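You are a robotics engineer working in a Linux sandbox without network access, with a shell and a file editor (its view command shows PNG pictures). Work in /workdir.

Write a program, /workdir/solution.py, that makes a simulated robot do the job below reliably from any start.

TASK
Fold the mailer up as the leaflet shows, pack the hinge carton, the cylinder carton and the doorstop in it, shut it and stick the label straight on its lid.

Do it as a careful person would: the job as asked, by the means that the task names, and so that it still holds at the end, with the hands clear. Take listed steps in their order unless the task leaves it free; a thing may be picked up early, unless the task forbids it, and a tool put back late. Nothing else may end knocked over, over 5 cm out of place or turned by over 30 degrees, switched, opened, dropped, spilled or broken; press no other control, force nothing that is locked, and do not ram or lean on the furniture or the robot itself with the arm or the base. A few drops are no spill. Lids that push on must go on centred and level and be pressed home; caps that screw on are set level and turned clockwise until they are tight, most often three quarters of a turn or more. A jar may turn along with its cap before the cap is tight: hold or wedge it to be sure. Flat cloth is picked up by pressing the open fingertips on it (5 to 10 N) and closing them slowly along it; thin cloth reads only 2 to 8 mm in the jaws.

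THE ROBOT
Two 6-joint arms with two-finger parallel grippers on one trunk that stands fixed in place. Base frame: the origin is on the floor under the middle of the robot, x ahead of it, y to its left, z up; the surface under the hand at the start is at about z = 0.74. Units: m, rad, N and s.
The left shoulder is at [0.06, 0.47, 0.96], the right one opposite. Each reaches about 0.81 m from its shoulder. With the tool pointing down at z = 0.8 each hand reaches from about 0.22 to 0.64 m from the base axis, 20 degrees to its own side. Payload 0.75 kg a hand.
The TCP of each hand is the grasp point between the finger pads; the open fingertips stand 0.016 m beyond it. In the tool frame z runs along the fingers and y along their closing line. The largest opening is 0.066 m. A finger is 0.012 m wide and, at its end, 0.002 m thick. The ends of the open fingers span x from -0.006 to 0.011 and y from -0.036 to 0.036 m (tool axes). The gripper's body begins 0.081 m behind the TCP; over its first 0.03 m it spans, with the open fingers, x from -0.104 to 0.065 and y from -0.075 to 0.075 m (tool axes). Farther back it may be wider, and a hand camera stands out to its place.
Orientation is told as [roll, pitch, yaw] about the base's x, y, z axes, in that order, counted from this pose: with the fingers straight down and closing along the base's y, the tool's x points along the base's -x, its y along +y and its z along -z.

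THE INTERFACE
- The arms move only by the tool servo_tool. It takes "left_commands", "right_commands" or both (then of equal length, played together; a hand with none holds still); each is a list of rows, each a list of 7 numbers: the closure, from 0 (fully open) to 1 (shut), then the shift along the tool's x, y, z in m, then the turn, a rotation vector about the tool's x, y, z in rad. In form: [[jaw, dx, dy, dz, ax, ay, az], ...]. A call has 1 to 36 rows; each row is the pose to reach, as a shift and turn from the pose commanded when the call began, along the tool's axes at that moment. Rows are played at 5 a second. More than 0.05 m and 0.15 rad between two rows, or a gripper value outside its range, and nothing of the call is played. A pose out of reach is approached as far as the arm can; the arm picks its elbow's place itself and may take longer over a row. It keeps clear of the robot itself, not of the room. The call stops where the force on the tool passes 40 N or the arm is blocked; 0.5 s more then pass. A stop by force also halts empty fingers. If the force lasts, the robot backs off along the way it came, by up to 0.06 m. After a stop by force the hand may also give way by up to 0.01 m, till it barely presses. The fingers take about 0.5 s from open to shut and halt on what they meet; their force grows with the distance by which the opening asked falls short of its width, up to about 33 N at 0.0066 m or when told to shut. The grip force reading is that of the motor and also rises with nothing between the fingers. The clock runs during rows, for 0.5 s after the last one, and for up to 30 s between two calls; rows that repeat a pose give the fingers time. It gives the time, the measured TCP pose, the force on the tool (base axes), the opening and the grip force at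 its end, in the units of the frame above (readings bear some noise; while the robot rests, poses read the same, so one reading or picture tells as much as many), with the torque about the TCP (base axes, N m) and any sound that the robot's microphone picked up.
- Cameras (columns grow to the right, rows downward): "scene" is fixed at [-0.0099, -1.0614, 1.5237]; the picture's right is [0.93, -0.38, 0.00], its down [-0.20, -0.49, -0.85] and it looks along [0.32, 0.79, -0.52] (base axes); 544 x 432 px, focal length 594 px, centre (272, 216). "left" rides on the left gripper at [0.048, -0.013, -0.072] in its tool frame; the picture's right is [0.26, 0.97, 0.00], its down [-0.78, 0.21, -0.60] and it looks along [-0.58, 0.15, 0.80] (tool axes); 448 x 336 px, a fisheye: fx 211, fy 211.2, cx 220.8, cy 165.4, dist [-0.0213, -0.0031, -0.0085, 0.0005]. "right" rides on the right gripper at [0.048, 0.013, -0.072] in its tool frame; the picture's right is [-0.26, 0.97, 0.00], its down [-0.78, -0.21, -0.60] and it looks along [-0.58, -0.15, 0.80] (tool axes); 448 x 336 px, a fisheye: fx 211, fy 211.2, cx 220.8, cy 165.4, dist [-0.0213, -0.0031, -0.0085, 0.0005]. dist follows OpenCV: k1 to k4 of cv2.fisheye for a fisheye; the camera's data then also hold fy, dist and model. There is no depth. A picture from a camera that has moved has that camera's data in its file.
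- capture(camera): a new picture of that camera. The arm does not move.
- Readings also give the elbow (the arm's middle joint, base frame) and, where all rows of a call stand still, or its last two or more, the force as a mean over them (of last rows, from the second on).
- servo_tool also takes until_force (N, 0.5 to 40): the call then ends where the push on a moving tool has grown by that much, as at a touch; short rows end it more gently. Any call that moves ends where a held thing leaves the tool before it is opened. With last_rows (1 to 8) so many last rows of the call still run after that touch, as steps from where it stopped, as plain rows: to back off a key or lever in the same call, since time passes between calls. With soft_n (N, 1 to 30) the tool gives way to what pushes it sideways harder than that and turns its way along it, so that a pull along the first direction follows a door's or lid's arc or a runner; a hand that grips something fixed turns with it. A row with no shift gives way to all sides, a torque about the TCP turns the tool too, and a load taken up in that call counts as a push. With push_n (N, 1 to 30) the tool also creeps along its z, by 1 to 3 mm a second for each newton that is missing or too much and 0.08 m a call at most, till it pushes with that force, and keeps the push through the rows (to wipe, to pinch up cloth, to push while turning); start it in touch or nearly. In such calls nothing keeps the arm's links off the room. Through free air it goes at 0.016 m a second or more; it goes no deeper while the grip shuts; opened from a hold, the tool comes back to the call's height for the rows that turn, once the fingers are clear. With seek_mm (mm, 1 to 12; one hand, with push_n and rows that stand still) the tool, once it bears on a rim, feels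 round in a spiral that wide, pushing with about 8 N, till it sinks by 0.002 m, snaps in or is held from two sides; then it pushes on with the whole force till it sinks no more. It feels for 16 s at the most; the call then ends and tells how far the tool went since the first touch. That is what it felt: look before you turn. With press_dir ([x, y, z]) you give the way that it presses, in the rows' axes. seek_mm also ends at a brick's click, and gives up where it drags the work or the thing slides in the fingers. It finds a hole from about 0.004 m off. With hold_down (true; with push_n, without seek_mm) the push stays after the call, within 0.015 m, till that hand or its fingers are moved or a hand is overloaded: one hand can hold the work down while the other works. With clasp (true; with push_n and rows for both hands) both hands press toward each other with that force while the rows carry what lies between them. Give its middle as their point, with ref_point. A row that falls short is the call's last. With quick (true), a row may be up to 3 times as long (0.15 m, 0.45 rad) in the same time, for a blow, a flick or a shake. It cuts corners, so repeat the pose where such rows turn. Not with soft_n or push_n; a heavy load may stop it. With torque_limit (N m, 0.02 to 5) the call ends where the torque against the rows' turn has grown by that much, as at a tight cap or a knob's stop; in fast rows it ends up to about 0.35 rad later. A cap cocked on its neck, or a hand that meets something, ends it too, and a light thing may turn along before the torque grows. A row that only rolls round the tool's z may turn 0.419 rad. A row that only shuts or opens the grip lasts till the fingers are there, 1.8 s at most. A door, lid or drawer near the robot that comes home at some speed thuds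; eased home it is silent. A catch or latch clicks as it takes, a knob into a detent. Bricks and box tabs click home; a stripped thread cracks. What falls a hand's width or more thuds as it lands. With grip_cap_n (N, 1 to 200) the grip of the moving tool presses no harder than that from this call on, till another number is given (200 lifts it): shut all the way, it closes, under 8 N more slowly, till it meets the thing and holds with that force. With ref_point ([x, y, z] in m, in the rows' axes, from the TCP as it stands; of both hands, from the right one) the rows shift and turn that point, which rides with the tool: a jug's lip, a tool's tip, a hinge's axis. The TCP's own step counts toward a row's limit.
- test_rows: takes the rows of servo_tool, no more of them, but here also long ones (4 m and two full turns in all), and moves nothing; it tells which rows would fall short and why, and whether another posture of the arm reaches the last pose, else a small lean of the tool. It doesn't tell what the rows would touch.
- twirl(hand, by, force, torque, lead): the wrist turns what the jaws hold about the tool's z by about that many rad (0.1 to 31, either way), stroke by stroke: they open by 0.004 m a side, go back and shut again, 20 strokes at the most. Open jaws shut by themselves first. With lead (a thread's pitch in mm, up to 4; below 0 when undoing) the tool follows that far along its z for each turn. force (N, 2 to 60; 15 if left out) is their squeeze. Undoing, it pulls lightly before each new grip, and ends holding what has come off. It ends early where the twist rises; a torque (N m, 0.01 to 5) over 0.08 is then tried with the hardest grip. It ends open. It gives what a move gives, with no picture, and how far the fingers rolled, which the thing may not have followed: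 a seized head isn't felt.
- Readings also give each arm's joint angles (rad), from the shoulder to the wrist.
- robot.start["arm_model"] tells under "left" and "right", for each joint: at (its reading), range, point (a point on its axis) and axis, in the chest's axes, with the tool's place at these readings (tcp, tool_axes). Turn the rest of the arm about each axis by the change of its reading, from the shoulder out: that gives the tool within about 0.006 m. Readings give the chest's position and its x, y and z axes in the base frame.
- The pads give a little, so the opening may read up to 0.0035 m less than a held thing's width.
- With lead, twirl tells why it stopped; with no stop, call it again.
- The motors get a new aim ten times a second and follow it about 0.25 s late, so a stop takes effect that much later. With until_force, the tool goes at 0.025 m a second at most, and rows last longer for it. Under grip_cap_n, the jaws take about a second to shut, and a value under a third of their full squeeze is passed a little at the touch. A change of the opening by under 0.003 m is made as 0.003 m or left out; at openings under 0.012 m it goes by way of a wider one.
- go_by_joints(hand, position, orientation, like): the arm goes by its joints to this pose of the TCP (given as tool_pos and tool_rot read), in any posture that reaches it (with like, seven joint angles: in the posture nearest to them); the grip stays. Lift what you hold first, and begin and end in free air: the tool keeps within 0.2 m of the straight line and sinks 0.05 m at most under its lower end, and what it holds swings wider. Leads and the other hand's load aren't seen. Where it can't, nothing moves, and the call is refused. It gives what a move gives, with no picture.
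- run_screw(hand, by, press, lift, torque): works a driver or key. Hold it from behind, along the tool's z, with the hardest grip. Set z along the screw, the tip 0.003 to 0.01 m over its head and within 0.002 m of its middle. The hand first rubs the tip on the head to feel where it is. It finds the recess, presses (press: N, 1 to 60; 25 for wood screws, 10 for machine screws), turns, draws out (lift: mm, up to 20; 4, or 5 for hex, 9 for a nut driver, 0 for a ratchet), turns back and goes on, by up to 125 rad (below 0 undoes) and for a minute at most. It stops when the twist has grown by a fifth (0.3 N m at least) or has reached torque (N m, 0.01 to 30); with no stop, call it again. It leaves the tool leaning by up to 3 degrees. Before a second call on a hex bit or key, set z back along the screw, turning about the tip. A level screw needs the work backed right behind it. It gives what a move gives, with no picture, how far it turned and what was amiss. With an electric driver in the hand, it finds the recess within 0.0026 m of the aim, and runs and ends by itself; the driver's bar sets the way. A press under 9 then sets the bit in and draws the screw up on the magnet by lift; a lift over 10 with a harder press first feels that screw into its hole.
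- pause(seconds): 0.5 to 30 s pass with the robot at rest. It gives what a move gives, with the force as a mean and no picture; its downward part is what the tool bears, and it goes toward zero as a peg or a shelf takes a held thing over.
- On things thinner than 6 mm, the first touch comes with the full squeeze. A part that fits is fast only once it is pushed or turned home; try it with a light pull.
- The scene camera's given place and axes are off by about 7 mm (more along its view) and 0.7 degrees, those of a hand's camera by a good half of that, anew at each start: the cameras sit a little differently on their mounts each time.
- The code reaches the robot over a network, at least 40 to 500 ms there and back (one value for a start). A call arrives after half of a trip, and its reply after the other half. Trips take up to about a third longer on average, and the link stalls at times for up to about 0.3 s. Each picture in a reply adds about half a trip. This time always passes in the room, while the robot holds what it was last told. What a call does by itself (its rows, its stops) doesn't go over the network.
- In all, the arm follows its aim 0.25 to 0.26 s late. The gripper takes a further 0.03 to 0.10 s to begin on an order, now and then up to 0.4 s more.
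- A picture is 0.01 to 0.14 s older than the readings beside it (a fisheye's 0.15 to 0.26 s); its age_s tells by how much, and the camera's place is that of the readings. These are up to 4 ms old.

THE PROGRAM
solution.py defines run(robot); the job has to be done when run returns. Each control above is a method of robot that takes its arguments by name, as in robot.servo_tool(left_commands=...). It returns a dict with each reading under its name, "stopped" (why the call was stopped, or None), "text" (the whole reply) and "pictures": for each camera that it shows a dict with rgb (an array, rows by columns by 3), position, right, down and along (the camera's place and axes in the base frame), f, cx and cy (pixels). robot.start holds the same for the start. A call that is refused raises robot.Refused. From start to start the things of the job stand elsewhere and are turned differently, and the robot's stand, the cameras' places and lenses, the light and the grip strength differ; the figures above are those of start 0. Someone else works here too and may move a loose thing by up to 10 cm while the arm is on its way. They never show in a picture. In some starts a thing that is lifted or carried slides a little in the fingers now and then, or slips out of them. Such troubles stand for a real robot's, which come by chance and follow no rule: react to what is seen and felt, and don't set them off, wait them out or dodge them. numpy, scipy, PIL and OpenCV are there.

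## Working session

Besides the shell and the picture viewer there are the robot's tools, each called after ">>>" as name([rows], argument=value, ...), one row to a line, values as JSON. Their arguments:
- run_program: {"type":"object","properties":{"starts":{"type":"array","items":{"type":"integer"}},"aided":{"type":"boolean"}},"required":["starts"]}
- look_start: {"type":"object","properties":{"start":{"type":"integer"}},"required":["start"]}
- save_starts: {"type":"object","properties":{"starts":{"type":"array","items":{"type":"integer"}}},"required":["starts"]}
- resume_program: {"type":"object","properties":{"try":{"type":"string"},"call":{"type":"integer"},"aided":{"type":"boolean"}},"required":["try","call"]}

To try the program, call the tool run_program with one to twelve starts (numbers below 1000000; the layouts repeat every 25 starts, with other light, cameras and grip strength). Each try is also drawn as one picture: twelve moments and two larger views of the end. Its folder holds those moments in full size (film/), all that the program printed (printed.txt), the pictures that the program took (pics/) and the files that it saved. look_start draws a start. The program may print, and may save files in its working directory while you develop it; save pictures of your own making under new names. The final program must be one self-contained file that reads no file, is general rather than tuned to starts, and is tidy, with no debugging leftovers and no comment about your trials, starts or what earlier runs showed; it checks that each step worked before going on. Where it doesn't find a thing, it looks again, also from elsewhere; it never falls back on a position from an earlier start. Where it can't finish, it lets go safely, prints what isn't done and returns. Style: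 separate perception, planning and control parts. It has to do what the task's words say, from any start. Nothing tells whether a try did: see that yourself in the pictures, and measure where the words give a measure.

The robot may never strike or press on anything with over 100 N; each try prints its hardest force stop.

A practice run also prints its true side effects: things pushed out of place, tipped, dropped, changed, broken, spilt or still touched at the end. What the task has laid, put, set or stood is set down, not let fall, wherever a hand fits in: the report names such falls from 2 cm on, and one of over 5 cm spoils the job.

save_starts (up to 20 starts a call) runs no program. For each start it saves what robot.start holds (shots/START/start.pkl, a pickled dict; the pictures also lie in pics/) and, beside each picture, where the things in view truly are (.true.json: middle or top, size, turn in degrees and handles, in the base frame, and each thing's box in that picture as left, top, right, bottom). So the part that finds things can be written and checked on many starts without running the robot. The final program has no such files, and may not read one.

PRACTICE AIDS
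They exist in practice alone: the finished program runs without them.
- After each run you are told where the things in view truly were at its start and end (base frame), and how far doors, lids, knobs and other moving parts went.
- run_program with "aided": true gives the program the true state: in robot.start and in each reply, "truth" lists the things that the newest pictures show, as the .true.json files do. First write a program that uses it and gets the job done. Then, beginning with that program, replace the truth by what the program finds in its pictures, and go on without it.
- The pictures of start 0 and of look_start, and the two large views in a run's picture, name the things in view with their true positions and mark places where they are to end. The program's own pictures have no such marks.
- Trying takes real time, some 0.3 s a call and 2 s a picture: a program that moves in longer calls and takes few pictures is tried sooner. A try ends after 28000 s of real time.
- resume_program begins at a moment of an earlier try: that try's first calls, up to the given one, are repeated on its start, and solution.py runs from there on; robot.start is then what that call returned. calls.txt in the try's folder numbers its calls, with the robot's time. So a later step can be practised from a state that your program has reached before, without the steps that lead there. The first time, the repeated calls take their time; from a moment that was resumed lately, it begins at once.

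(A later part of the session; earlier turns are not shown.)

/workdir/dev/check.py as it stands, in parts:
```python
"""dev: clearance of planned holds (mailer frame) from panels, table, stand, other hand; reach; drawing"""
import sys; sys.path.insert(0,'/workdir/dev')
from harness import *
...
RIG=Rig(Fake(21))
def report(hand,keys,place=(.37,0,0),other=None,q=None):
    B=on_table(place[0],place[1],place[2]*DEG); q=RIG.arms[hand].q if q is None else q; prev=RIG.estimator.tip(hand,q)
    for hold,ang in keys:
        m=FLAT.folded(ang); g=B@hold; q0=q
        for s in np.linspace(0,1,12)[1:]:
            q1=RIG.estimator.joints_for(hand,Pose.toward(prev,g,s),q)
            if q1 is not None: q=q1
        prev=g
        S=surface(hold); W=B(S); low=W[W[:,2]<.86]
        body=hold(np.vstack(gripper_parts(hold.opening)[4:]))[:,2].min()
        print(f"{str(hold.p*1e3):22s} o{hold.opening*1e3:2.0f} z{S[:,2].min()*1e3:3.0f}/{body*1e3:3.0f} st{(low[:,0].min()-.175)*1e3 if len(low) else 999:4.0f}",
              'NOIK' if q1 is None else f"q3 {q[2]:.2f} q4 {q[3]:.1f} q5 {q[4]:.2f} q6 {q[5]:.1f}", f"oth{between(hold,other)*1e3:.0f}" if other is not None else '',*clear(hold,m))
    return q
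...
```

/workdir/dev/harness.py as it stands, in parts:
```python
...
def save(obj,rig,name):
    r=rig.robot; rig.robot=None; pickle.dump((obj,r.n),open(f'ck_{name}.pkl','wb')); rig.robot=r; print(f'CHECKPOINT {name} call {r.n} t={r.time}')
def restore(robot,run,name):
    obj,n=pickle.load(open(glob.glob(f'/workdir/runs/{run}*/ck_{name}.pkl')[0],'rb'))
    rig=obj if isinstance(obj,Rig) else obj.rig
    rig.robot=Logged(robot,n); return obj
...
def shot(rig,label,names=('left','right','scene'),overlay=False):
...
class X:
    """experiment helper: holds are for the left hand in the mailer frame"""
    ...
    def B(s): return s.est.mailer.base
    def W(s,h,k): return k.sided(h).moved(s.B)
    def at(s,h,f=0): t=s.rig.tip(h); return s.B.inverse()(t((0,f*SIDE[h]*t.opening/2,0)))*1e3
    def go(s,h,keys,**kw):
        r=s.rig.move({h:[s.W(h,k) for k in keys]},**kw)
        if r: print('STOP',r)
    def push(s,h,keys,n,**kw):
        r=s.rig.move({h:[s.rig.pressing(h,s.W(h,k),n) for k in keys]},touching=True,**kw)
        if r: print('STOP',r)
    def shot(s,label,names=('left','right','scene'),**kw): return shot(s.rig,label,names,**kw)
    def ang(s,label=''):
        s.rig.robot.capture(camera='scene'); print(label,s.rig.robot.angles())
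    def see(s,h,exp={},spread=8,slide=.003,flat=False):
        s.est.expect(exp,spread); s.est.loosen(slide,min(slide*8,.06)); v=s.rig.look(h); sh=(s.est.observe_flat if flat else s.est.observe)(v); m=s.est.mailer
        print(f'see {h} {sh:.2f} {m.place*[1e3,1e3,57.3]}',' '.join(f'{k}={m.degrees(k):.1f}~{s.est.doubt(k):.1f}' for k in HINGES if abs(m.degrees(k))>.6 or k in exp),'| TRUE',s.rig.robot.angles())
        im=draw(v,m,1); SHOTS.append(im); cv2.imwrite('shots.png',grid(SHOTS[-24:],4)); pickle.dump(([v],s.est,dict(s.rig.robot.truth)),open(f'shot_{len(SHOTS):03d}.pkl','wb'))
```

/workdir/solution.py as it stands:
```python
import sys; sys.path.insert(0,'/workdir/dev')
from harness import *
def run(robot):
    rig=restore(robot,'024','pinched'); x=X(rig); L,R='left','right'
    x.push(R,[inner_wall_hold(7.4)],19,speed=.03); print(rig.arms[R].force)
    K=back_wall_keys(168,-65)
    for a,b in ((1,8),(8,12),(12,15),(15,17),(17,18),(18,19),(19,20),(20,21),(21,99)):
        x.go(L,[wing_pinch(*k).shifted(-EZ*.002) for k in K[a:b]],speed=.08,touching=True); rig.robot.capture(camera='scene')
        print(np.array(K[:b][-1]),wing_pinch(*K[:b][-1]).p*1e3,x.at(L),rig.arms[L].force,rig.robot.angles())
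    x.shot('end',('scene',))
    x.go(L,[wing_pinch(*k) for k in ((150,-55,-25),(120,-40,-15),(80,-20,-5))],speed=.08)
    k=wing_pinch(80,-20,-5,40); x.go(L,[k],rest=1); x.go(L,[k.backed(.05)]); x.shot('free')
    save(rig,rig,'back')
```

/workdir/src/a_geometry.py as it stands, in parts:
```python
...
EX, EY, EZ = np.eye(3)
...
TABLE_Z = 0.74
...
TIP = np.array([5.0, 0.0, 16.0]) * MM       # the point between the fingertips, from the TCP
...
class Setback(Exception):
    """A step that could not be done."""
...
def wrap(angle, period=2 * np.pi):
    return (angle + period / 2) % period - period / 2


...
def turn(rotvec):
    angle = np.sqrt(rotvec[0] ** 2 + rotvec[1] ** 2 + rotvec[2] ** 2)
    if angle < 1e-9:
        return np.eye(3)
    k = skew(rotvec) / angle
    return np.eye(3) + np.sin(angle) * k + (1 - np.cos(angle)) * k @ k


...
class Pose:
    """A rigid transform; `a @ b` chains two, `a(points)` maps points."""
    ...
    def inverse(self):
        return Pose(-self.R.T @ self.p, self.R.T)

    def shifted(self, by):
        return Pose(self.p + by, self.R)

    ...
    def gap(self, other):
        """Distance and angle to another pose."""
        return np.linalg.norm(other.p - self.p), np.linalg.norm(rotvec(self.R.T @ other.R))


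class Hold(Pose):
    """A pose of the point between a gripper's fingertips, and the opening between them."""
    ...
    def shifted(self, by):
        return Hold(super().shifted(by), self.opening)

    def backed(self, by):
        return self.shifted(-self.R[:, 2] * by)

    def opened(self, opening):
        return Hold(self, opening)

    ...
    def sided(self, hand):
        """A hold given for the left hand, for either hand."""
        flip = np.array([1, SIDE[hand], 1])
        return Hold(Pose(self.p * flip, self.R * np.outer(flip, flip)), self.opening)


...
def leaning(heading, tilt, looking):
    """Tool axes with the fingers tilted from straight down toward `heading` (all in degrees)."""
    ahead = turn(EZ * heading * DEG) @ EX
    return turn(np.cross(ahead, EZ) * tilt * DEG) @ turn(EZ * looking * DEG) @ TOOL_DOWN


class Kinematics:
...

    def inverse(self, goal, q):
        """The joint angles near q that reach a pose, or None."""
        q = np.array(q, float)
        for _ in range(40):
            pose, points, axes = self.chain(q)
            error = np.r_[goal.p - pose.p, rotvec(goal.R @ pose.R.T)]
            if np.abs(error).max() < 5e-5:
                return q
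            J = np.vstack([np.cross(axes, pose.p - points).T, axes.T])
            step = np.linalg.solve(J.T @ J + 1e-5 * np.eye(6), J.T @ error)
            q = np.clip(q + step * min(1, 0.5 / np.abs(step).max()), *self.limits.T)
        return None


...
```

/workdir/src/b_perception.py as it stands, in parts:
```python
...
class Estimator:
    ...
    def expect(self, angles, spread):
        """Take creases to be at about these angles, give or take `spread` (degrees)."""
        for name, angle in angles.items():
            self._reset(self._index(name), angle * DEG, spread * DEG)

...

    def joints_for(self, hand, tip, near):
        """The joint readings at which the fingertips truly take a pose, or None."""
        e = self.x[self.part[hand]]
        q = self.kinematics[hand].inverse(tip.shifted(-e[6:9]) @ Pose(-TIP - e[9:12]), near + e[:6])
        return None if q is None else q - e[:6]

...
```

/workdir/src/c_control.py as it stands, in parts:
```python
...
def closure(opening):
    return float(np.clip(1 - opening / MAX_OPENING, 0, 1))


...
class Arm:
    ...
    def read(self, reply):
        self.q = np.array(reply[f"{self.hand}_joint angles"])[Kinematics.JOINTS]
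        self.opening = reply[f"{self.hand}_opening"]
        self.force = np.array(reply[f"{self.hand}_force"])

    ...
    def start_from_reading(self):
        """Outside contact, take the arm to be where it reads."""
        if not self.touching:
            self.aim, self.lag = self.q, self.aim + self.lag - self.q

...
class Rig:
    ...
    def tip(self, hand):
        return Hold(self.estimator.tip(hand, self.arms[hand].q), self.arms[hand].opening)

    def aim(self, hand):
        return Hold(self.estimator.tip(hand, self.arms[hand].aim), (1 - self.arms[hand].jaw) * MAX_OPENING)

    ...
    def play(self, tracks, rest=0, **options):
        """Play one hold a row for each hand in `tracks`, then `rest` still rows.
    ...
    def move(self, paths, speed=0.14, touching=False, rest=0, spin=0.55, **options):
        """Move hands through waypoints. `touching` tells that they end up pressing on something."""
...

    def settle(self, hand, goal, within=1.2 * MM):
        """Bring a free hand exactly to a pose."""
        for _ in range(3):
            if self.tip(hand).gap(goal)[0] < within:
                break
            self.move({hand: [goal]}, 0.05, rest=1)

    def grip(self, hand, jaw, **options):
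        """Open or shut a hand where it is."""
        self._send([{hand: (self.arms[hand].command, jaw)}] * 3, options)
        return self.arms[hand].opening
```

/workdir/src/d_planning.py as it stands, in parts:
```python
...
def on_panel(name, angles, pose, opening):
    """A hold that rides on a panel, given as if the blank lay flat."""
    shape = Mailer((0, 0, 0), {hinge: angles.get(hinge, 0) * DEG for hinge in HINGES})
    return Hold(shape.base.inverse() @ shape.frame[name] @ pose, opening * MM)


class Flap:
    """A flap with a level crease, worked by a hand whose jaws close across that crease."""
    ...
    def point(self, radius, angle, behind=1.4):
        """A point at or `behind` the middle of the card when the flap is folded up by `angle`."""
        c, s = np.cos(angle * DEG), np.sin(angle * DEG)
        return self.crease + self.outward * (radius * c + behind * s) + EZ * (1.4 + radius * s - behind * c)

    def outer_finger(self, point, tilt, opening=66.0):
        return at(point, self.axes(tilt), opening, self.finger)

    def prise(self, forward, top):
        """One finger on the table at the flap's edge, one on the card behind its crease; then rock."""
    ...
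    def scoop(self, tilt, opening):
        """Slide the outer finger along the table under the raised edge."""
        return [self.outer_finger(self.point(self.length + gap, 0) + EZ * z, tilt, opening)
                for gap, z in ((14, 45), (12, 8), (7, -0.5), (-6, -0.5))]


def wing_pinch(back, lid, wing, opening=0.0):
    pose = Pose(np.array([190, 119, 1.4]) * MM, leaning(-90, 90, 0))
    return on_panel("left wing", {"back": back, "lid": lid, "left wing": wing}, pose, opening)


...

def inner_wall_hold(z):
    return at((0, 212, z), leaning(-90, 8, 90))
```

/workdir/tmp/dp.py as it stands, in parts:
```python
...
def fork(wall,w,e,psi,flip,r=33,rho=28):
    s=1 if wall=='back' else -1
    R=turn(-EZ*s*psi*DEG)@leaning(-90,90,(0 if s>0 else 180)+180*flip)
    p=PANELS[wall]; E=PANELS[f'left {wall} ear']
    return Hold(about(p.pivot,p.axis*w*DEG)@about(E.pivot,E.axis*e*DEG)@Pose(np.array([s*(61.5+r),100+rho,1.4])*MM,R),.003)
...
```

View /workdir/start0/pics/000_scene.png

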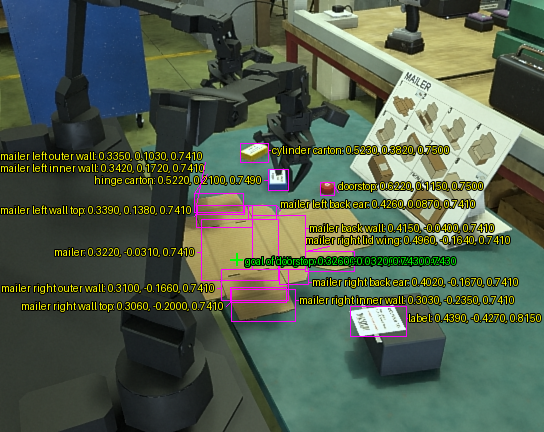

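```bash
cd /workdir; python - <<'E'
import re
s=open('src/d_planning.py').read()
a=s.index('def wing_pinch'); b=s.index('def inner_wall_hold')
s=s[:a]+'''WALL_SIDE = {"back": 1, "front": -1}
# How the ear is bent and how the fingers swivel on it (degrees), at each angle of its wall.
WALL_ANGLES = (0, 22, 44, 66, 88, 110, 132)
EAR_BEND = {"back": (45, 45, 30, 15, 0, -15, -30), "front": (60, 60, 60, 60, 45, 15, -15)}
EAR_SWIVEL = {"back": (0, 15, 30, 45, 45, 45, 45), "front": (0, 0, 15, 30, 45, 60, 60)}


def ear_flap(wall):
    s = WALL_SIDE[wall]
    return Flap((s * 92, 100), EY, 55.4, 180 if s > 0 else 0)


def ear_pinch(wall, angle, opening=0.0):
    """The hold on an ear by which its wall is folded to `angle`."""
    s = WALL_SIDE[wall]
    bend, swivel = (np.interp(angle, WALL_ANGLES, table[wall]) for table in (EAR_BEND, EAR_SWIVEL))
    axes = turn(-EZ * s * swivel * DEG) @ leaning(-90, 90, ear_flap(wall).looking)
    pose = Pose(np.array([s * 92, 128, 1.4]) * MM, axes)
    return on_panel(f"left {wall} ear", {wall: angle, f"left {wall} ear": bend}, pose, opening)


'''+s[b:]
open('src/d_planning.py','w').write(s)
E
cat > tmp/c2.py <<'E'
import sys; sys.path.insert(0,'/workdir/dev')
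from check import *
oth=inner_wall_hold(2.8).sided('right')
for wall in('back','front'):
    F=ear_flap(wall); n=f'left {wall} ear'; print(wall)
    near,touch,rock=F.prise(0,45); bk={} if wall=='back' else {'back':65,'lid':-8}
    q=report('left',[(k,bk) for k in near+touch[-1:]+rock[-1:]+F.scoop(45,30)[1::2]],(.335,0,0),oth)
    report('left',[(ear_pinch(wall,w,3),{**bk,wall:w,n:np.interp(w,WALL_ANGLES,EAR_BEND[wall])}) for w in range(0,133,22)],(.335,0,0),oth,q)
E
python tmp/c2.py; grep -v '^ *\[' runs/024_start21/printed.txt | tail -25 | cut -c1-250; ls runs/024_start21
```

```text
back
[ 92.  134.6  74. ]    o66 z 70/148 st 225 q3 1.50 q4 0.1 q5 0.97 q6 -2.5 oth222
[ 92.  130.6  12. ]    o66 z  8/ 86 st 142 q3 1.52 q4 0.1 q5 0.84 q6 -2.5 oth225 Lback ear:f-+7
[ 92.  121.6   3. ]    o66 z -1/ 77 st 142 q3 1.48 q4 0.1 q5 0.84 q6 -2.5 oth217 back:f++4 Lback ear:f--1
[ 92.  115.6  21.5]    o63 z  2/ 44 st 142 NOIK oth103 back:f+-1 Lback ear:f++8
[ 92.  156.8  18.6]    o30 z  7/ 24 st 142 NOIK oth240
[ 92.  138.8  10.1]    o30 z -2/ 16 st 142 NOIK oth224 Lback ear:f--2
[ 92.  119.8  21.2]    o 3 z 19/ 27 st 142 NOIK oth219 Lback ear:f-+0 Lback ear:f++0
[ 82.4 119.8  31.2]    o 3 z 28/ 35 st 128 NOIK oth215 Lback ear:f-+0 Lback ear:f++0
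[ 73.7 124.2  32.7]    o 3 z 24/ 24 st 138 NOIK oth206 Lback ear:f++0 Lback ear:f-+0
[ 67.3 127.   32.2]    o 3 z 28/ 29 st 152 NOIK oth212 Lback ear:f-+0 Lback ear:f++0 Lwing:eye-2
[ 62.6 128.   31.9]    o 3 z 21/ 21 st 148 NOIK oth227 Lback ear:f-+0 Lback ear:f++0 Lwing:eye-3
[ 57.9 127.   32.5]    o 3 z 28/ 28 st 128 q3 2.00 q4 1.5 q5 0.58 q6 0.4 oth214 Lback ear:f-+0 Lback ear:f++0 Lwing:eye-2
[ 51.5 124.2  33.4]    o 3 z 30/ 42 st 114 q3 2.09 q4 1.7 q5 0.38 q6 -0.2 oth181 Lback ear:f++0 Lback ear:f-+0 Lwing:eye+1
front
[-92.  134.6  74. ]    o66 z 70/148 st  48 q3 2.03 q4 0.1 q5 0.72 q6 1.0 oth222
[-92.  130.6  12. ]    o66 z  8/ 86 st   8 q3 2.04 q4 0.1 q5 0.55 q6 0.9 oth225 Lfront ear:f++7
[-92.  121.6   3. ]    o66 z -1/ 77 st   8 q3 2.01 q4 0.1 q5 0.54 q6 0.9 oth217 front:f-+4 Lfront ear:f+-1
[-92.  115.6  21.5]    o63 z  2/ 44 st   8 q3 1.28 q4 -0.2 q5 1.58 q6 1.3 oth103 front:f--1 Lfront ear:f-+8
[-92.  156.8  18.6]    o30 z  7/ 24 st   8 q3 2.48 q4 2.1 q5 0.66 q6 -1.3 oth240
[-92.  138.8  10.1]    o30 z -2/ 16 st   8 q3 2.43 q4 2.1 q5 0.65 q6 -1.3 oth224 Lfront ear:f+-2
[-92.  114.   25.6]    o 3 z 24/ 60 st   8 q3 2.26 q4 1.4 q5 0.31 q6 -0.4 oth196 Lfront ear:f-+0 Lfront ear:f++0
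[-80.7 114.   35.3]    o 3 z 32/ 53 st  44 q3 2.04 q4 1.0 q5 0.77 q6 0.0 oth199 Lfront ear:f-+0 Lfront ear:f++0
[-66.6 114.   40. ]    o 3 z 36/ 50 st  71 q3 1.94 q4 0.9 q5 0.89 q6 0.3 oth196 Lfront ear:f-+0 Lfront ear:f++0
[-51.8 114.   39.1]    o 3 z 35/ 39 st  92 q3 1.80 q4 0.8 q5 1.04 q6 0.5 oth187 Lfront ear:f++0 Lfront ear:f-+0
[-42.8 119.8  32.6]    o 3 z 25/ 25 st  88 q3 1.83 q4 0.9 q5 1.03 q6 0.7 oth155 Lfront ear:f-+0 Lfront ear:f++0
[-44.3 127.   27.6]    o 3 z 24/ 33 st  82 q3 1.90 q4 0.9 q5 0.94 q6 1.4 oth210 Lfront ear:f-+0 Lfront ear:f++0
[-46.5 127.   28.9]    o 3 z 26/ 32 st  89 q3 1.87 q4 0.9 q5 1.03 q6 2.0 oth207 Lfront ear:f-+0 Lfront ear:f++0
see left 0.79 [355.8 -13.7   4.9]  | TRUE mailer [0.353, -0.014, 0.741] 5.0 t0 
see left 0.82 [336.8  -3.8   5.1]  | TRUE mailer [0.333, -0.008, 0.742] 5.0 t0 
see right 0.79 [339.3  -4.8   5. ]  | TRUE mailer [0.333, -0.008, 0.742] 5.0 t0 
CHECKPOINT held call 28 t=37.5
see left 0.90 [343.3  -4.6   6.2]  | TRUE mailer [0.333, -0.008, 0.742] 5.0 t0 
edge [190.3 143.8   2.7]
pressed [192.  142.8   2.9] [192.1  76.9   6.1] [-12.4  11.1  14.2]
shut 0.0638 [192.  142.1   1.4] [192.2  78.4   4.2]
top mailer [0.336, -0.008, 0.742] 4.0 t0 Lwing=31
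after mailer [0.337, -0.008, 0.742] 4.0 t0 Lwing=10
CHECKPOINT prised call 38 t=55.0
in | mailer [0.337, -0.007, 0.742] 4.0 t0 Lwing=10 | l:[192.6 129.4  11.8] Fz8 o29.6 r:[  -7.1 -210.9    5. ] Fz7 o65.9
up | mailer [0.343, -0.008, 0.751] 3.0 t4 Lwing=19 Rinner=1 Rtop=1 Router=2 Rfront ear=1 Rback ear=1 | l:[191.1 103.1  31.4] Fz4 o29.8 r:[  -7.1 -210.9    5. ] Fz7 o65.9
pinched | mailer [0.341, -0.007, 0.746] 3.0 t1 Lwing=41 Rinner=1 Rtop=1 Router=-1 lid=-1 Rfront ear=1 Rback ear=1 tuck=1 | l:[186.2 104.5  23.2] Fz4 o2.3 r:[  -6.3 -210.5    5. ] Fz6 o65.9
CHECKPOINT pinched call 45 t=62.8
back 88 | mailer [0.321, -0.004, 0.752] 9.0 t4 Lwing=-4 Rinner=1 Rtop=1 Router=2 Rback ear=1 lid=15 Rfront ear=2 tuck=1 | l:[ 80.3 119.6 130.6] Fz5 o2.3 r:[  -6.8 -209.     5.2] Fz6 o65.9
back 128 | mailer [0.318, -0.007, 0.743] 9.0 t1 Lwing=-19 Router=1 lid=7 Rfront ear=1 tuck=1 | l:[ 35.9 121.4 123. ] Fz10 o2.1 r:[  -5.8 -210.9    5.2] Fz8 o65.9
back 152 | mailer [0.319, -0.008, 0.741] 9.0 t0 Lwing=-27 lid=-3 Rfront ear=1 Rwing=1 | l:[ 19.  118.5 117.7] Fz26 o2.1 r:[  -5.5 -212.2    5.1] Fz8 o65.9
back 168 | mailer [0.325, -0.01, 0.741] 8.0 t0 Lwing=-32 Lback ear=-1 Rback ear=-2 lid=-32 Rfront ear=1 | l:[ -2.8 111.3  97.7] Fz22 o2.1 r:[  -5.  -212.8    5.1] Fz5 o65.9
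ret | mailer [0.323, -0.01, 0.755] 8.0 t3 Lwing=-9 Rinner=4 Rtop=3 Router=-4 Lback ear=-1 Rback ear=-1 lid=-8 Rfront ear=1 back=68 tuck=1 | l:[ 92.5 115.2 120.1] Fz2 o2.1 r:[  -5.2 -211.6    5.2] Fz6 o65.7
free | mailer [0.341, 0.025, 0.753] 15.0 t5 Lwing=-12 Rinner=-2 Lback ear=-1 Rtop=-2 Router=-1 Rfront ear=1 lid=-9 back=62 tuck=1 | l:[102.  166.4 115. ] Fz-8 o2.1 r:[  -5.  -208.1    6. ] Fz3 o65.9
CHECKPOINT back call 60 t=76.2
calls.txt
ck_back.pkl
ck_held.pkl
ck_pinched.pkl
ck_prised.pkl
film
film.png
pics
printed.txt
shot_001.pkl
shot_002.pkl
shot_003.pkl
shot_004.pkl
shot_005.pkl
shot_006.pkl
shot_007.pkl
shot_008.pkl
shot_009.pkl
shot_010.pkl
shot_011.pkl
shot_012.pkl
shot_015.pkl
shots.png
solution.py
```

```bash
cd /workdir; python - <<'E'
s=open('src/a_geometry.py').read()
s=s.replace('''    def inverse(self, goal, q):
        """The joint angles near q that reach a pose, or None."""
        q = np.array(q, float)
''','''    def inverse(self, goal, near=None):
        """The joint angles that reach a pose, or None: those next to `near`, else with the wrist bent down."""
        q = self._solve(goal, self.home if near is None else near)
        if q is not None and near is None:
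            q[3:] = wrap(q[3:] if wrap(q[4]) > 0 else q[3:] * (1, -1, 1) + (np.pi, 0, np.pi))
        return q if q is not None and (self.limits[:, 0] < q).all() and (q < self.limits[:, 1]).all() else None

    def _solve(self, goal, q):
        q = np.array(q, float)
''').replace('''            q = np.clip(q + step * min(1, 0.5 / np.abs(step).max()), *self.limits.T)
''','''            q = q + step * min(1, 0.5 / np.abs(step).max())
            q[2] = max(q[2], 0.1)
''')
open('src/a_geometry.py','w').write(s)
s=open('src/b_perception.py').read()
s=s.replace('''    def joints_for(self, hand, tip, near):''','''    def joints_for(self, hand, tip, near=None):''').replace('''        q = self.kinematics[hand].inverse(tip.shifted(-e[6:9]) @ Pose(-TIP - e[9:12]), near + e[:6])
''','''        goal = tip.shifted(-e[6:9]) @ Pose(-TIP - e[9:12])
        q = self.kinematics[hand].inverse(goal, None if near is None else near + e[:6])
''')
open('src/b_perception.py','w').write(s)
s=open('src/c_control.py').read()
s=s.replace('''    def settle(self''','''    def swing(self, goals):
        """Take hands to far holds joint by joint, so that each wrist turns the way it can."""
        tracks = {}
        for hand, goal in goals.items():
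            arm = self.arms[hand]
            arm.touching = False
            arm.start_from_reading()
            end = self.estimator.joints_for(hand, goal)
            if end is None:
                raise Setback(f"the {hand} arm cannot reach {np.round(goal.p, 3)}")
            start = self.aim(hand)
            count = int(max(np.abs(end - arm.aim).max() / 0.135, *np.divide(start.gap(goal), (0.04, 0.135)))) + 1
            tracks[hand] = [Hold(self.estimator.tip(hand, arm.aim + (end - arm.aim) * share),
                                 start.opening + (goal.opening - start.opening) * share)
                            for share in np.linspace(0, 1, count + 1)[1:]]
        return self.play(tracks)

    def settle(self''')
open('src/c_control.py','w').write(s)
s=open('dev/check.py').read()
s=s.replace('''q=RIG.arms[hand].q if q is None else q; prev=RIG.estimator.tip(hand,q)''','''q=RIG.estimator.joints_for(hand,B@keys[0][0]) if q is None else q
    if q is None: print('NOIK at first'); q=RIG.arms[hand].q
    prev=RIG.estimator.tip(hand,q)''')
open('dev/check.py','w').write(s)
s=open('dev/harness.py').read()
s=s.replace('''    def push(s''','''    def to(s,h,k,z=.13):
        t=s.rig.tip(h); g=s.W(h,k); up=lambda a:a.shifted(EZ*max(0,TABLE_Z+z-a.p[2]))
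        s.rig.move({h:[up(t).opened(s.rig.aim(h).opening)]},speed=.2); s.rig.swing({h:up(g)}); s.rig.move({h:[g]},speed=.18)
    def prise(s,h,F,fwd=0,top=45):
        near,touch,rock=F.prise(fwd,top); s.to(h,near[0]); s.go(h,near[1:]); s.go(h,touch,speed=.02,touching=True)
        s.push(h,[rock[0].opened(.066)],11,speed=.05); s.rig.grip(h,closure(.056),grip_cap_n=3)
        s.push(h,[k.opened(.056) for k in rock[1:]],11,spin=.5); s.ang('prise top')
        s.go(h,[rock[-1].opened(.066).backed(.03),rock[-1].opened(.066).shifted(EZ*.08)],grip_cap_n=200); s.ang('prised')
    def push(s''',1)
open('dev/harness.py','w').write(s)
E
cat > tmp/c2.py <<'E'
import sys; sys.path.insert(0,'/workdir/dev')
from check import *
oth=inner_wall_hold(2.8).sided('right')
for wall in('back','front'):
    F=ear_flap(wall); n=f'left {wall} ear'; print(wall)
    bk={} if wall=='back' else {'back':65,'lid':-8}
    report('left',[(k,bk) for k in F.scoop(45,30)[1::2]]+[(ear_pinch(wall,w,3),{**bk,wall:w,n:np.interp(w,WALL_ANGLES,EAR_BEND[wall])}) for w in range(0,133,22)],(.335,0,0),oth)
E
python tmp/c2.py; sed -n 1,40p runs/024_start21/solution.py
```

```text
back
[ 92.  156.8  18.6]    o30 z  7/ 24 st 142 q3 1.90 q4 1.3 q5 0.73 q6 2.4 oth240
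[ 92.  138.8  10.1]    o30 z -2/ 16 st 142 q3 1.86 q4 1.4 q5 0.70 q6 2.4 oth224 Lback ear:f--2
[ 92.  119.8  21.2]    o 3 z 19/ 27 st 142 q3 1.83 q4 1.3 q5 0.69 q6 2.5 oth219 Lback ear:f-+0 Lback ear:f++0
[ 82.4 119.8  31.2]    o 3 z 28/ 35 st 128 q3 1.88 q4 1.3 q5 0.65 q6 2.3 oth215 Lback ear:f-+0 Lback ear:f++0
[ 73.7 124.2  32.7]    o 3 z 24/ 24 st 138 q3 1.88 q4 1.4 q5 0.79 q6 1.8 oth206 Lback ear:f++0 Lback ear:f-+0
[ 67.3 127.   32.2]    o 3 z 28/ 29 st 152 q3 1.83 q4 1.2 q5 0.80 q6 1.6 oth212 Lback ear:f-+0 Lback ear:f++0 Lwing:eye-2
[ 62.6 128.   31.9]    o 3 z 21/ 21 st 148 q3 1.93 q4 1.4 q5 0.70 q6 0.9 oth227 Lback ear:f-+0 Lback ear:f++0 Lwing:eye-3
[ 57.9 127.   32.5]    o 3 z 28/ 28 st 128 q3 2.00 q4 1.5 q5 0.58 q6 0.4 oth214 Lback ear:f-+0 Lback ear:f++0 Lwing:eye-2
[ 51.5 124.2  33.4]    o 3 z 30/ 42 st 114 q3 2.09 q4 1.7 q5 0.38 q6 -0.2 oth181 Lback ear:f++0 Lback ear:f-+0 Lwing:eye+1
front
[-92.  156.8  18.6]    o30 z  7/ 24 st   8 q3 2.48 q4 2.1 q5 0.66 q6 -1.3 oth240
[-92.  138.8  10.1]    o30 z -2/ 16 st   8 q3 2.43 q4 2.1 q5 0.65 q6 -1.3 oth224 Lfront ear:f+-2
[-92.  114.   25.6]    o 3 z 24/ 60 st   8 q3 2.26 q4 1.4 q5 0.31 q6 -0.4 oth196 Lfront ear:f-+0 Lfront ear:f++0
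[-80.7 114.   35.3]    o 3 z 32/ 53 st  44 q3 2.04 q4 1.0 q5 0.77 q6 0.0 oth199 Lfront ear:f-+0 Lfront ear:f++0
[-66.6 114.   40. ]    o 3 z 36/ 50 st  71 q3 1.94 q4 0.9 q5 0.89 q6 0.3 oth196 Lfront ear:f-+0 Lfront ear:f++0
[-51.8 114.   39.1]    o 3 z 35/ 39 st  92 q3 1.80 q4 0.8 q5 1.04 q6 0.5 oth187 Lfront ear:f++0 Lfront ear:f-+0
[-42.8 119.8  32.6]    o 3 z 25/ 25 st  88 q3 1.83 q4 0.9 q5 1.03 q6 0.7 oth155 Lfront ear:f-+0 Lfront ear:f++0
[-44.3 127.   27.6]    o 3 z 24/ 33 st  82 q3 1.90 q4 0.9 q5 0.94 q6 1.4 oth210 Lfront ear:f-+0 Lfront ear:f++0
[-46.5 127.   28.9]    o 3 z 26/ 32 st  89 q3 1.87 q4 0.9 q5 1.03 q6 2.0 oth207 Lfront ear:f-+0 Lfront ear:f++0
import sys; sys.path.insert(0,'/workdir/dev')
from harness import *
def drag(rig,x,h,goal):
    k=lambda z:at((0,40,z),leaning(0,0,-45))
    x.go(h,[k(80)]); x.see(h,slide=.01,flat=True); x.go(h,[k(10)]); x.push(h,[k(2.8)],12,speed=.03)
    G=on_table(*goal); rig.move({h:[rig.pressing(h,k(2.8).sided(h).moved(G),12)]},speed=.06,touching=True)
    now=rig.tip(h)@k(2.8).sided(h).inverse(); x.est.expect_place([*now.p[:2],np.arctan2(now.R[1,0],now.R[0,0])],.005,.05)
    x.go(h,[k(80)]); x.see(h,slide=.01,flat=True)
def prise(rig,x,h,F,fwd,top,cap=3):
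    near,touch,rock=F.prise(fwd,top); f=F.finger
    x.go(h,near[:1]); x.see(h,slide=.005,flat=False); x.go(h,near[1:],speed=.08); x.go(h,touch,speed=.02,touching=True); print('edge',x.at(h,f))
    x.push(h,[rock[0].opened(.066)],11,speed=.03); print('pressed',x.at(h,f),x.at(h,-f),rig.arms[h].force)
    rig.grip(h,closure(.056),grip_cap_n=cap); print('shut',rig.arms[h].opening,x.at(h,f),x.at(h,-f))
    x.push(h,[k.opened(.056) for k in rock[1:]],11,speed=.2,spin=.5); print(x.at(h,f),x.at(h,-f),rig.arms[h].opening); x.ang('top')
    x.go(h,[rock[-1].opened(.066).backed(.025),near[0]],grip_cap_n=200); x.ang('after')
def run(robot):
    rig=restore(robot,'007','cal'); x=X(rig); L,R='left','right'
    rig.move({h:[x.W(h,at((40,230,130),leaning(0,0,0)))] for h in HANDS})
    drag(rig,x,L,(.315,0.0,-1*DEG))
    x.go(R,[inner_wall_hold(70)]); x.see(R,slide=.004); x.go(R,[inner_wall_hold(12)]); x.push(R,[inner_wall_hold(7.4)],10,speed=.03)
    save(rig,rig,'held')
    F=Flap((190,92),EY,53,0)
    prise(rig,x,L,F,25,35)
    save(rig,rig,'prised')
    s=F.scoop(45,30); x.go(L,s[:2]); x.go(L,s[2:],speed=.03,touching=True); print(x.at(L,1)); x.shot('in',('left',))
    x.go(L,[F.outer_finger(F.point(r,a),45,30) for r,a in ((47,15),(46,28),(40,38),(27,44))],speed=.04); x.shot('up',('left',))
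    x.go(L,[wing_pinch(0,0,45)],speed=.04,rest=2); x.shot('pinched',('left',))
    if rig.arms[L].opening<.001: return
    save(rig,rig,'pinched')
    K=back_wall_keys(168,-65)
    for a,b in ((1,12),(12,17),(17,20),(20,99)):
        x.go(L,[wing_pinch(*k) for k in K[a:b]],speed=.08); x.shot(f'back {K[:b][-1][0]}',('scene',))
    x.go(L,[wing_pinch(*k) for k in ((150,-55,-25),(120,-40,-15),(88,-28,-5))],speed=.08); x.shot('ret',('scene',))
    k=wing_pinch(88,-28,-5,.04); x.go(L,[k],rest=1); x.go(L,[k.backed(.05)]); x.shot('free')
    save(rig,rig,'back')
```

```bash
cd /workdir; cat > solution.py <<'E'
import sys; sys.path.insert(0,'/workdir/dev')
from harness import *
L,R='left','right'
def wall(rig,x,w,h=L):
    F=ear_flap(w); n=f'{h} {w} ear'
    P=Flap(F.crease[:2],EY,55.4,0 if w=='back' else -180*0)
    x.to(h,P.prise(0,45)[0][0]); x.see(h,slide=.004)
    x.prise(h,P); x.see(h,{n:6},slide=.003)
    s=F.scoop(45,30); x.to(h,s[0]); x.go(h,s[1:2]); x.go(h,s[2:],speed=.03,touching=True); print(x.at(h,F.finger)); x.ang('in')
    e=EAR_BEND[w][0]
    x.go(h,[F.outer_finger(F.point(r,a),45,30) for r,a in ((49,15),(48,28),(42,38))]+[F.outer_finger(F.point(28,e-1),e,30)],speed=.04); x.ang('up')
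    x.go(h,[ear_pinch(w,0,4)],speed=.04,rest=2); x.shot('pinched',(h,'scene'))
    for a,b in((11,45),(55,89),(99,111),(121,122),(132,133)):
        x.go(h,[ear_pinch(w,k,4) for k in range(a,b,11)],speed=.05,spin=.4,touching=True); print(ear_pinch(w,b-1).p*1e3,x.at(h),rig.arms[h].force); x.ang(f'{b-1}')
    x.shot('top',(h,'scene'))
    x.go(h,[ear_pinch(w,k,4) for k in (110,88,77)],speed=.05,spin=.4); k=ear_pinch(w,77,14)
    x.go(h,[k,k.backed(.045),k.backed(.045).shifted(EZ*.06)],speed=.08); x.shot('free',(h,'scene'))
def run(robot):
    rig=restore(robot,'024','held'); x=X(rig)
    x.push(R,[inner_wall_hold(7.4)],17,speed=.03); print(rig.arms[R].force)
    wall(rig,x,'back'); save(rig,rig,'back')
    x.est.expect({'back':68,'lid':-8},8)
    wall(rig,x,'front'); save(rig,rig,'front')
E
```

```text
(no output)
```

>>> resume_program(try="024_start21", call=28, aided=true)

```text
start 21: the program crashed; ended at 55 s after 12 calls; force stops 0; side effects: order box back is still touched; order box left back ear is still touched; order box right inner is still touched; picture: runs/027_start21/film.png
truly, at the start (base frame, m): mailer middle [0.353, -0.014, 0.741], turned -85.0 degrees; hinge carton middle [0.369, 0.321, 0.749], turned 62.0 degrees; mailer inside top [0.357, -0.014, 0.743], turned -85.0 degrees; cylinder carton middle [0.471, 0.327, 0.75], turned -37.0 degrees; doorstop middle [0.607, 0.208, 0.75], turned -28.0 degrees; label middle [0.446, -0.392, 0.815], turned -84.0 degrees; mailer right outer wall middle [0.365, -0.149, 0.741], turned to 0.0 degrees (shut 90.0, open 0.0); mailer right front ear middle [0.272, -0.149, 0.741], turned to -0.0 degrees (shut 90.0, open 0.0); mailer right wall top middle [0.368, -0.184, 0.741],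 turned to 0.0 degrees (shut 90.0, open 0.0); mailer front wall middle [0.26, -0.023, 0.741], turned to 0.0 degrees (shut 90.0, open 0.0); mailer right back ear middle [0.455, -0.133, 0.741], turned to 0.0 degrees (shut 90.0, open 0.0); mailer right inner wall middle [0.371, -0.218, 0.741], turned to 0.0 degrees (shut 90.0, open 0.0); mailer back wall middle [0.445, -0.006, 0.741], turned to -0.0 degrees (shut 90.0, open 0.0); mailer left outer wall middle [0.341, 0.12, 0.741], turned to 0.0 degrees (shut 90.0, open 0.0); mailer left front ear middle [0.25, 0.104, 0.741], turned to -0.0 degrees (shut 90.0, open 0.0); mailer right lid wing middle [0.547, -0.113, 0.741], turned to 0.0 degrees (shut 90.0, open 0.0)
truly, at the end (base frame, m): mailer middle [0.335, -0.007, 0.742], turned -85.0 degrees; hinge carton middle [0.369, 0.321, 0.749], turned 62.0 degrees; mailer inside top [0.339, -0.006, 0.743], turned -85.0 degrees; cylinder carton middle [0.471, 0.327, 0.75], turned -37.0 degrees; doorstop middle [0.607, 0.208, 0.75], turned -28.0 degrees; label middle [0.446, -0.392, 0.815], turned -84.0 degrees; mailer left back ear middle [0.416, 0.128, 0.742], turned to 0.0 degrees (shut 90.0, open 0.0); mailer right inner wall middle [0.352, -0.21, 0.741], turned to 0.1 degrees (shut 90.0, open 0.0); mailer right wall top middle [0.349, -0.176, 0.741], turned to -0.1 degrees (shut 90.0, open 0.0); mailer right outer wall middle [0.346, -0.141, 0.742], turned to -0.0 degrees (shut 90.0, open 0.0); mailer left lid wing middle [0.51, 0.124, 0.742], turned to 0.0 degrees (shut 90.0, open 0.0); mailer left outer wall middle [0.324, 0.128, 0.742], turned to 0.0 degrees (shut 90.0, open 0.0); mailer left wall top middle [0.321, 0.163, 0.742], turned to 0.0 degrees (shut 90.0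, open 0.0); mailer left inner wall middle [0.318, 0.197, 0.742], turned to 0.0 degrees (shut 90.0, open 0.0); mailer back wall middle [0.428, 0.001, 0.741], turned to -0.0 degrees (shut 90.0, open 0.0); mailer right front ear middle [0.254, -0.141, 0.742], turned to 0.0 degrees (shut 90.0, open 0.0)
truly, parts that move: mailer right outer wall turns from 90 (shut) to 0 (open) degrees: 0 at the start, 0 to 0 on the way, -0 at the end; mailer right front ear turns from 90 (shut) to 0 (open) degrees: -0 at the start, -0 to -0 on the way, 0 at the end; mailer right wall top turns from 90 (shut) to 0 (open) degrees: 0 at the start, -0.1 to 0 on the way, -0.1 at the end; mailer front wall turns from 90 (shut) to 0 (open) degrees: 0 at the start, 0 to 0 on the way, 0 at the end; mailer right back ear turns from 90 (shut) to 0 (open) degrees: 0 at the start, 0 to 0 on the way, 0 at the end; mailer right inner wall turns from 90 (shut) to 0 (open) degrees: 0 at the start, 0 to 0.1 on the way, 0.1 at the end; mailer back wall turns from 90 (shut) to 0 (open) degrees: -0 at the start, -0 to -0 on the way, -0 at the end; mailer left outer wall turns from 90 (shut) to 0 (open) degrees: 0 at the start, 0 to 0 on the way, 0 at the end
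[-10.9  -9.2  19.3]
see left 0.65 [338.1  -3.2   5.5]  | TRUE mailer [0.334, -0.007, 0.742] 5.0 t0 
Traceback (most recent call last):
  File "solution.py", line 21, in run
    wall(rig,x,'back'); save(rig,rig,'back')
    ~~~~^^^^^^^^^^^^^^
  File "solution.py", line 8, in wall
    x.prise(h,P); x.see(h,{n:6},slide=.003)
    ~~~~~~~^^^^^
  File "/workdir/dev/harness.py", line 81, in prise
    s.push(h,[k.opened(.056) for k in rock[1:]],11,spin=.5); s.ang('prise top')
    ~~~~~~^^^^^^^^^^^^^^^^^^^^^^^^^^^^^^^^^^^^^^^^^^^^^^^^^
  File "/workdir/dev/harness.py", line 84, in push
    r=s.rig.move({h:[s.rig.pressing(h,s.W(h,k),n) for k in keys]},touching=True,**kw)
  File "/workdir/src/c_control.py", line 167, in move
    return self.play(tracks, rest, **options)
           ~~~~~~~~~^^^^^^^^^^^^^^^^^^^^^^^^^
  File "/workdir/src/c_control.py", line 127, in play
    raise Setback(f"the {hand} arm cannot reach {np.round(track[-1].p, 3)}")
sol.Setback: the left arm cannot reach [0.4 0.1 0.8]
```

```bash
cd /workdir; sed -i "s/x.to(h,P.prise(0,45)\[0\]\[0\])/fw=15 if w=='back' else 0; x.to(h,P.prise(fw,35)[0][0])/; s/x.prise(h,P);/x.prise(h,P,fw,35);/" solution.py; python - <<'E'
import sys; sys.path.insert(0,'/workdir/dev')
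from check import *
for fw in (0,15):
  n,t,r=Flap((92,100),EY,55.4,0).prise(fw,35); report('left',[(k,{}) for k in t[-1:]+r[-1:]],(.335,0,5))
E
```

```text
[ 92.  121.6   3. ]    o66 z -1/ 77 st 178 q3 1.53 q4 0.1 q5 0.81 q6 0.7  back:f-+4 Lback ear:f+-1
[ 92.  118.7  17.7]    o64 z  2/ 57 st 183 q3 0.81 q4 -0.3 q5 1.65 q6 1.0  back:f--0 Lback ear:f-+7
[ 92.  121.6   4.3]    o66 z -1/ 61 st 152 q3 1.71 q4 -0.3 q5 0.54 q6 1.1  back:f-+4 Lback ear:f+-1
[ 92.  118.7  19. ]    o64 z  2/ 49 st 157 q3 1.10 q4 -0.5 q5 1.40 q6 1.1  back:f--0 Lback ear:f-+7
```

>>> resume_program(try="024_start21", call=28, aided=true)

```text
start 21: the program ran to its end; ended at 138 s after 87 calls; force stops 0; side effects: order box right inner is still touched; picture: runs/028_start21/film.png
truly, at the start (base frame, m): mailer middle [0.353, -0.014, 0.741], turned -85.0 degrees; hinge carton middle [0.369, 0.321, 0.749], turned 62.0 degrees; mailer inside top [0.357, -0.014, 0.743], turned -85.0 degrees; cylinder carton middle [0.471, 0.327, 0.75], turned -37.0 degrees; doorstop middle [0.607, 0.208, 0.75], turned -28.0 degrees; label middle [0.446, -0.392, 0.815], turned -84.0 degrees; mailer right outer wall middle [0.365, -0.149, 0.741], turned to 0.0 degrees (shut 90.0, open 0.0); mailer right front ear middle [0.272, -0.149, 0.741], turned to -0.0 degrees (shut 90.0, open 0.0); mailer right wall top middle [0.368, -0.184, 0.741], turned to 0.0 degrees (shut 90.0, open 0.0); mailer front wall middle [0.26, -0.023, 0.741], turned to 0.0 degrees (shut 90.0, open 0.0); mailer right back ear middle [0.455, -0.133, 0.741], turned to 0.0 degrees (shut 90.0, open 0.0); mailer right inner wall middle [0.371, -0.218, 0.741], turned to 0.0 degrees (shut 90.0, open 0.0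); mailer back wall middle [0.445, -0.006, 0.741], turned to -0.0 degrees (shut 90.0, open 0.0); mailer left outer wall middle [0.341, 0.12, 0.741], turned to 0.0 degrees (shut 90.0, open 0.0); mailer left front ear middle [0.25, 0.104, 0.741], turned to -0.0 degrees (shut 90.0, open 0.0); mailer right lid wing middle [0.547, -0.113, 0.741], turned to 0.0 degrees (shut 90.0, open 0.0)
truly, at the end (base frame, m): mailer middle [0.319, -0.003, 0.741], turned -80.0 degrees; hinge carton middle [0.369, 0.321, 0.749], turned 62.0 degrees; mailer inside top [0.323, -0.003, 0.743], turned -80.0 degrees; cylinder carton middle [0.471, 0.327, 0.75], turned -37.0 degrees; doorstop middle [0.607, 0.208, 0.75], turned -28.0 degrees; label middle [0.446, -0.392, 0.815], turned -84.0 degrees; mailer right inner wall middle [0.353, -0.205, 0.741], turned to 0.0 degrees (shut 90.0, open 0.0); mailer right wall top middle [0.348, -0.171, 0.741], turned to -0.0 degrees (shut 90.0, open 0.0); mailer right outer wall middle [0.342, -0.136, 0.741], turned to -0.0 degrees (shut 90.0, open 0.0); mailer right back ear middle [0.419, -0.115, 0.765], turned to -1.4 degrees (shut 90.0, open 0.0); mailer right front ear middle [0.25, -0.144, 0.742], turned to 1.3 degrees (shut 90.0, open 0.0); mailer left outer wall middle [0.296, 0.13, 0.741], turned to -0.0 degrees (shut 90.0, open 0.0); mailer left wall top middle [0.29, 0.164, 0.742], turned to 0.0 degrees (shut 90.0, open 0.0); mailer left back ear middle [0.375, 0.136, 0.766], turned to 2.0 degrees (shut 90.0, open 0.0); mailer left inner wall middle [0.284, 0.198, 0.742], turned to 0.0 degrees (shut 90.0, open 0.0); mailer left front ear middle [0.207, 0.107, 0.742], turned to 0.6 degrees (shut 90.0, open 0.0)
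truly, parts that move: mailer right outer wall turns from 90 (shut) to 0 (open) degrees: 0 at the start, 0 to 2.7 on the way, -0 at the end; mailer right front ear turns from 90 (shut) to 0 (open) degrees: -0 at the start, -0 to 2.3 on the way, 1.3 at the end; mailer right wall top turns from 90 (shut) to 0 (open) degrees: 0 at the start, -0.1 to 1 on the way, -0 at the end; mailer front wall turns from 90 (shut) to 0 (open) degrees: 0 at the start, 0 to 0 on the way, 0 at the end; mailer right back ear turns from 90 (shut) to 0 (open) degrees: 0 at the start, -1.4 to 1.2 on the way, -1.4 at the end; mailer right inner wall turns from 90 (shut) to 0 (open) degrees: 0 at the start, 0 to 0.6 on the way, 0 at the end; mailer back wall turns from 90 (shut) to 0 (open) degrees: -0 at the start, -0.1 to 120.5 on the way, 85.8 at the end; mailer left outer wall turns from 90 (shut) to 0 (open) degrees: 0 at the start, -0.1 to 0 on the way, -0 at the end
0.319, -0.004, 0.741] 10.0 t0 Rback ear=-1 Rfront ear=1 back~=54
see left 0.41 [325.9   0.2  10.1] back=66.8~2.8 lid=-14.4~6.0 left front ear=5.6~7.0 left back ear=11.2~2.2 | TRUE mailer [0.319, -0.004, 0.741] 10.0 t0 Rback ear=-1 Rfront ear=1 back~=54
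  [91] left hand out of reach, approached as far as the arm can: row 2 (row 2: the arm would meet the robot's body; short by 0.003 m and 0.0 rad)
  [92] left hand out of reach, approached as far as the arm can: row 1 (row 1: the arm would meet the robot's body; short by 0.022 m and 0.0 rad)
STOP out of reach
  [93] left hand out of reach, approached as far as the arm can: row 1 (row 1: the arm would meet the robot's body; short by 0.004 m and 0.0 rad)
STOP out of reach
[-92.3 169.   73.7]
in mailer [0.319, -0.003, 0.741] 10.0 t0 Rback ear=-1 Rfront ear=1 Lback ear=2 back~=55
  [95] left hand out of reach, approached as far as the arm can: row 1 (row 1: the arm would meet the robot's body; short by 0.006 m and 0.0 rad)
STOP out of reach
up mailer [0.319, -0.003, 0.741] 10.0 t0 Rback ear=-1 Rfront ear=1 Lback ear=2 back~=55
  [97] left hand out of reach, approached as far as the arm can: row 1 (row 1: the arm would meet the robot's body; short by 0.007 m and 0.017 rad)
STOP out of reach
pinched | mailer [0.319, -0.003, 0.741] 10.0 t0 Rback ear=-1 Rfront ear=1 Lback ear=2 back~=55 | l:[-91.9 158.   81.1] Fz5 o26.2 r:[  -2.3 -214.1    5.4] Fz0 o65.9
[-66.6 114.   40. ] [-67.5 112.5  41.3] [-5.3  3.9  2.8]
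44 mailer [0.319, -0.003, 0.741] 10.0 t0 Rback ear=-1 Rfront ear=1 Lback ear=2 back~=55
[-42.8 119.8  32.6] [-44.9 118.6  33.1] [ 1.8 -1.7  3.5]
88 mailer [0.319, -0.003, 0.741] 10.0 t0 Lback ear=2 Rback ear=-1 Rfront ear=1 back~=55
[-44.3 127.   27.6] [-47.  127.2  26.7] [ 0.5  1.7 -5.2]
110 mailer [0.319, -0.003, 0.741] 10.0 t0 Lback ear=2 Rback ear=-1 Rfront ear=1 back~=55
[-45.8 128.   27.5] [-46.4 125.7  28.9] [ 0.2 -2.   2.5]
121 mailer [0.319, -0.003, 0.741] 10.0 t0 Lback ear=2 Rback ear=-1 Rfront ear=1 back~=55
[-46.5 127.   28.9] [-46.1 125.5  29.9] [-5.4  5.3  3.6]
132 mailer [0.319, -0.003, 0.741] 10.0 t0 Lback ear=2 Rback ear=-1 Rfront ear=1 back~=55
top | mailer [0.319, -0.003, 0.741] 10.0 t0 Lback ear=2 Rback ear=-1 Rfront ear=1 back~=55 | l:[-46.1 125.5  29.9] Fz4 o4.6 r:[  -1.9 -213.9    6.2] Fz1 o65.9
free | mailer [0.319, -0.003, 0.741] 10.0 t0 Rback ear=-1 Rfront ear=1 Lback ear=2 back~=55 | l:[-26.3 137.4 128.2] Fz-6 o13.7 r:[  -1.9 -213.9    6.2] Fz0 o65.9
CHECKPOINT front call 115 t=137.4
```

```bash
cd /workdir; head -24 runs/028_start21/printed.txt | cut -c1-220
```

```text
[-10.9  -9.2  19.3]
see left 0.77 [338.2  -3.2   5.4]  | TRUE mailer [0.334, -0.007, 0.742] 5.0 t0 
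prise top mailer [0.336, -0.007, 0.742] 5.0 t0 Lback ear=33
prised mailer [0.336, -0.007, 0.742] 5.0 t0 Lback ear=11
see left 0.88 [340.2  -0.7   4.9] left back ear=10.5~2.5 | TRUE mailer [0.336, -0.007, 0.742] 5.0 t0 Lback ear=11
[ 93.5 149.2   2.5]
in mailer [0.336, -0.006, 0.742] 5.0 t0 Lback ear=11
up mailer [0.337, -0.007, 0.747] 4.0 t2 Lback ear=31 Rtop=1 Router=1 front~=-10
pinched | mailer [0.334, -0.005, 0.747] 5.0 t2 Lback ear=35 Rtop=1 Router=1 Rfront ear=1 Rback ear=1 front~=-10 | l:[ 89.1 115.8  22.8] Fz3 o4.4 r:[   1.2 -213.6    5.3] Fz14 o65.9
[ 73.7 124.2  32.7] [ 77.1 118.9  38. ] [-5.2 -5.   4.5]
44 mailer [0.33, -0.004, 0.751] 7.0 t4 Lback ear=33 Rtop=1 Router=3 Rback ear=1 back=13 Rfront ear=2 front~=-14
[ 62.6 128.   31.9] [ 60.3 124.2  32.8] [ 7.3 -5.2 -6.5]
88 mailer [0.333, -0.003, 0.745] 6.0 t2 Lback ear=5 Router=2 Rback ear=-1 Rfront ear=2 back=74 front~=-6
[ 57.9 127.   32.5] [ 56.  124.6  32.8] [ 6.8 -6.1 -6.6]
110 mailer [0.333, -0.002, 0.745] 6.0 t2 Lback ear=-9 Router=2 Rback ear=-1 Rfront ear=2 back=98 front~=-6
[ 55.  125.9  33.1] [ 53.6 124.   32.5] [ 6.3 -4.6 -6.4]
121 mailer [0.332, -0.002, 0.744] 6.0 t2 Lback ear=-16 Router=2 Rback ear=-1 Rfront ear=2 back=109
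[ 51.5 124.2  33.4] [ 51.  122.9  34. ] [ 5.6 -4.4 -6. ]
132 mailer [0.332, -0.002, 0.745] 6.0 t2 Lback ear=-23 Router=2 Rback ear=-1 Rfront ear=2 back=120 front~=-6
top | mailer [0.332, -0.002, 0.745] 6.0 t2 Lback ear=-23 Router=2 Rback ear=-1 Rfront ear=2 back=120 front~=-6 | l:[ 51.  122.9  34. ] Fz-6 o5.1 r:[   2.6 -210.8    5.5] Fz13 o65.9
  [69] stopped in row 11 (left hand): the held thing left the tool; the commanded pose is now the measured one
STOP stopped in row 11 (left hand): the held thing left the tool; the commanded pose is now the measured one
free | mailer [0.328, -0.002, 0.742] 7.0 t0 Lback ear=2 Rback ear=-1 Rfront ear=1 back~=58 | l:[ 68.3 159.3 129.2] Fz-6 o13.1 r:[   2.7 -211.     5.4] Fz3 o65.9
CHECKPOINT back call 72 t=91.9
```

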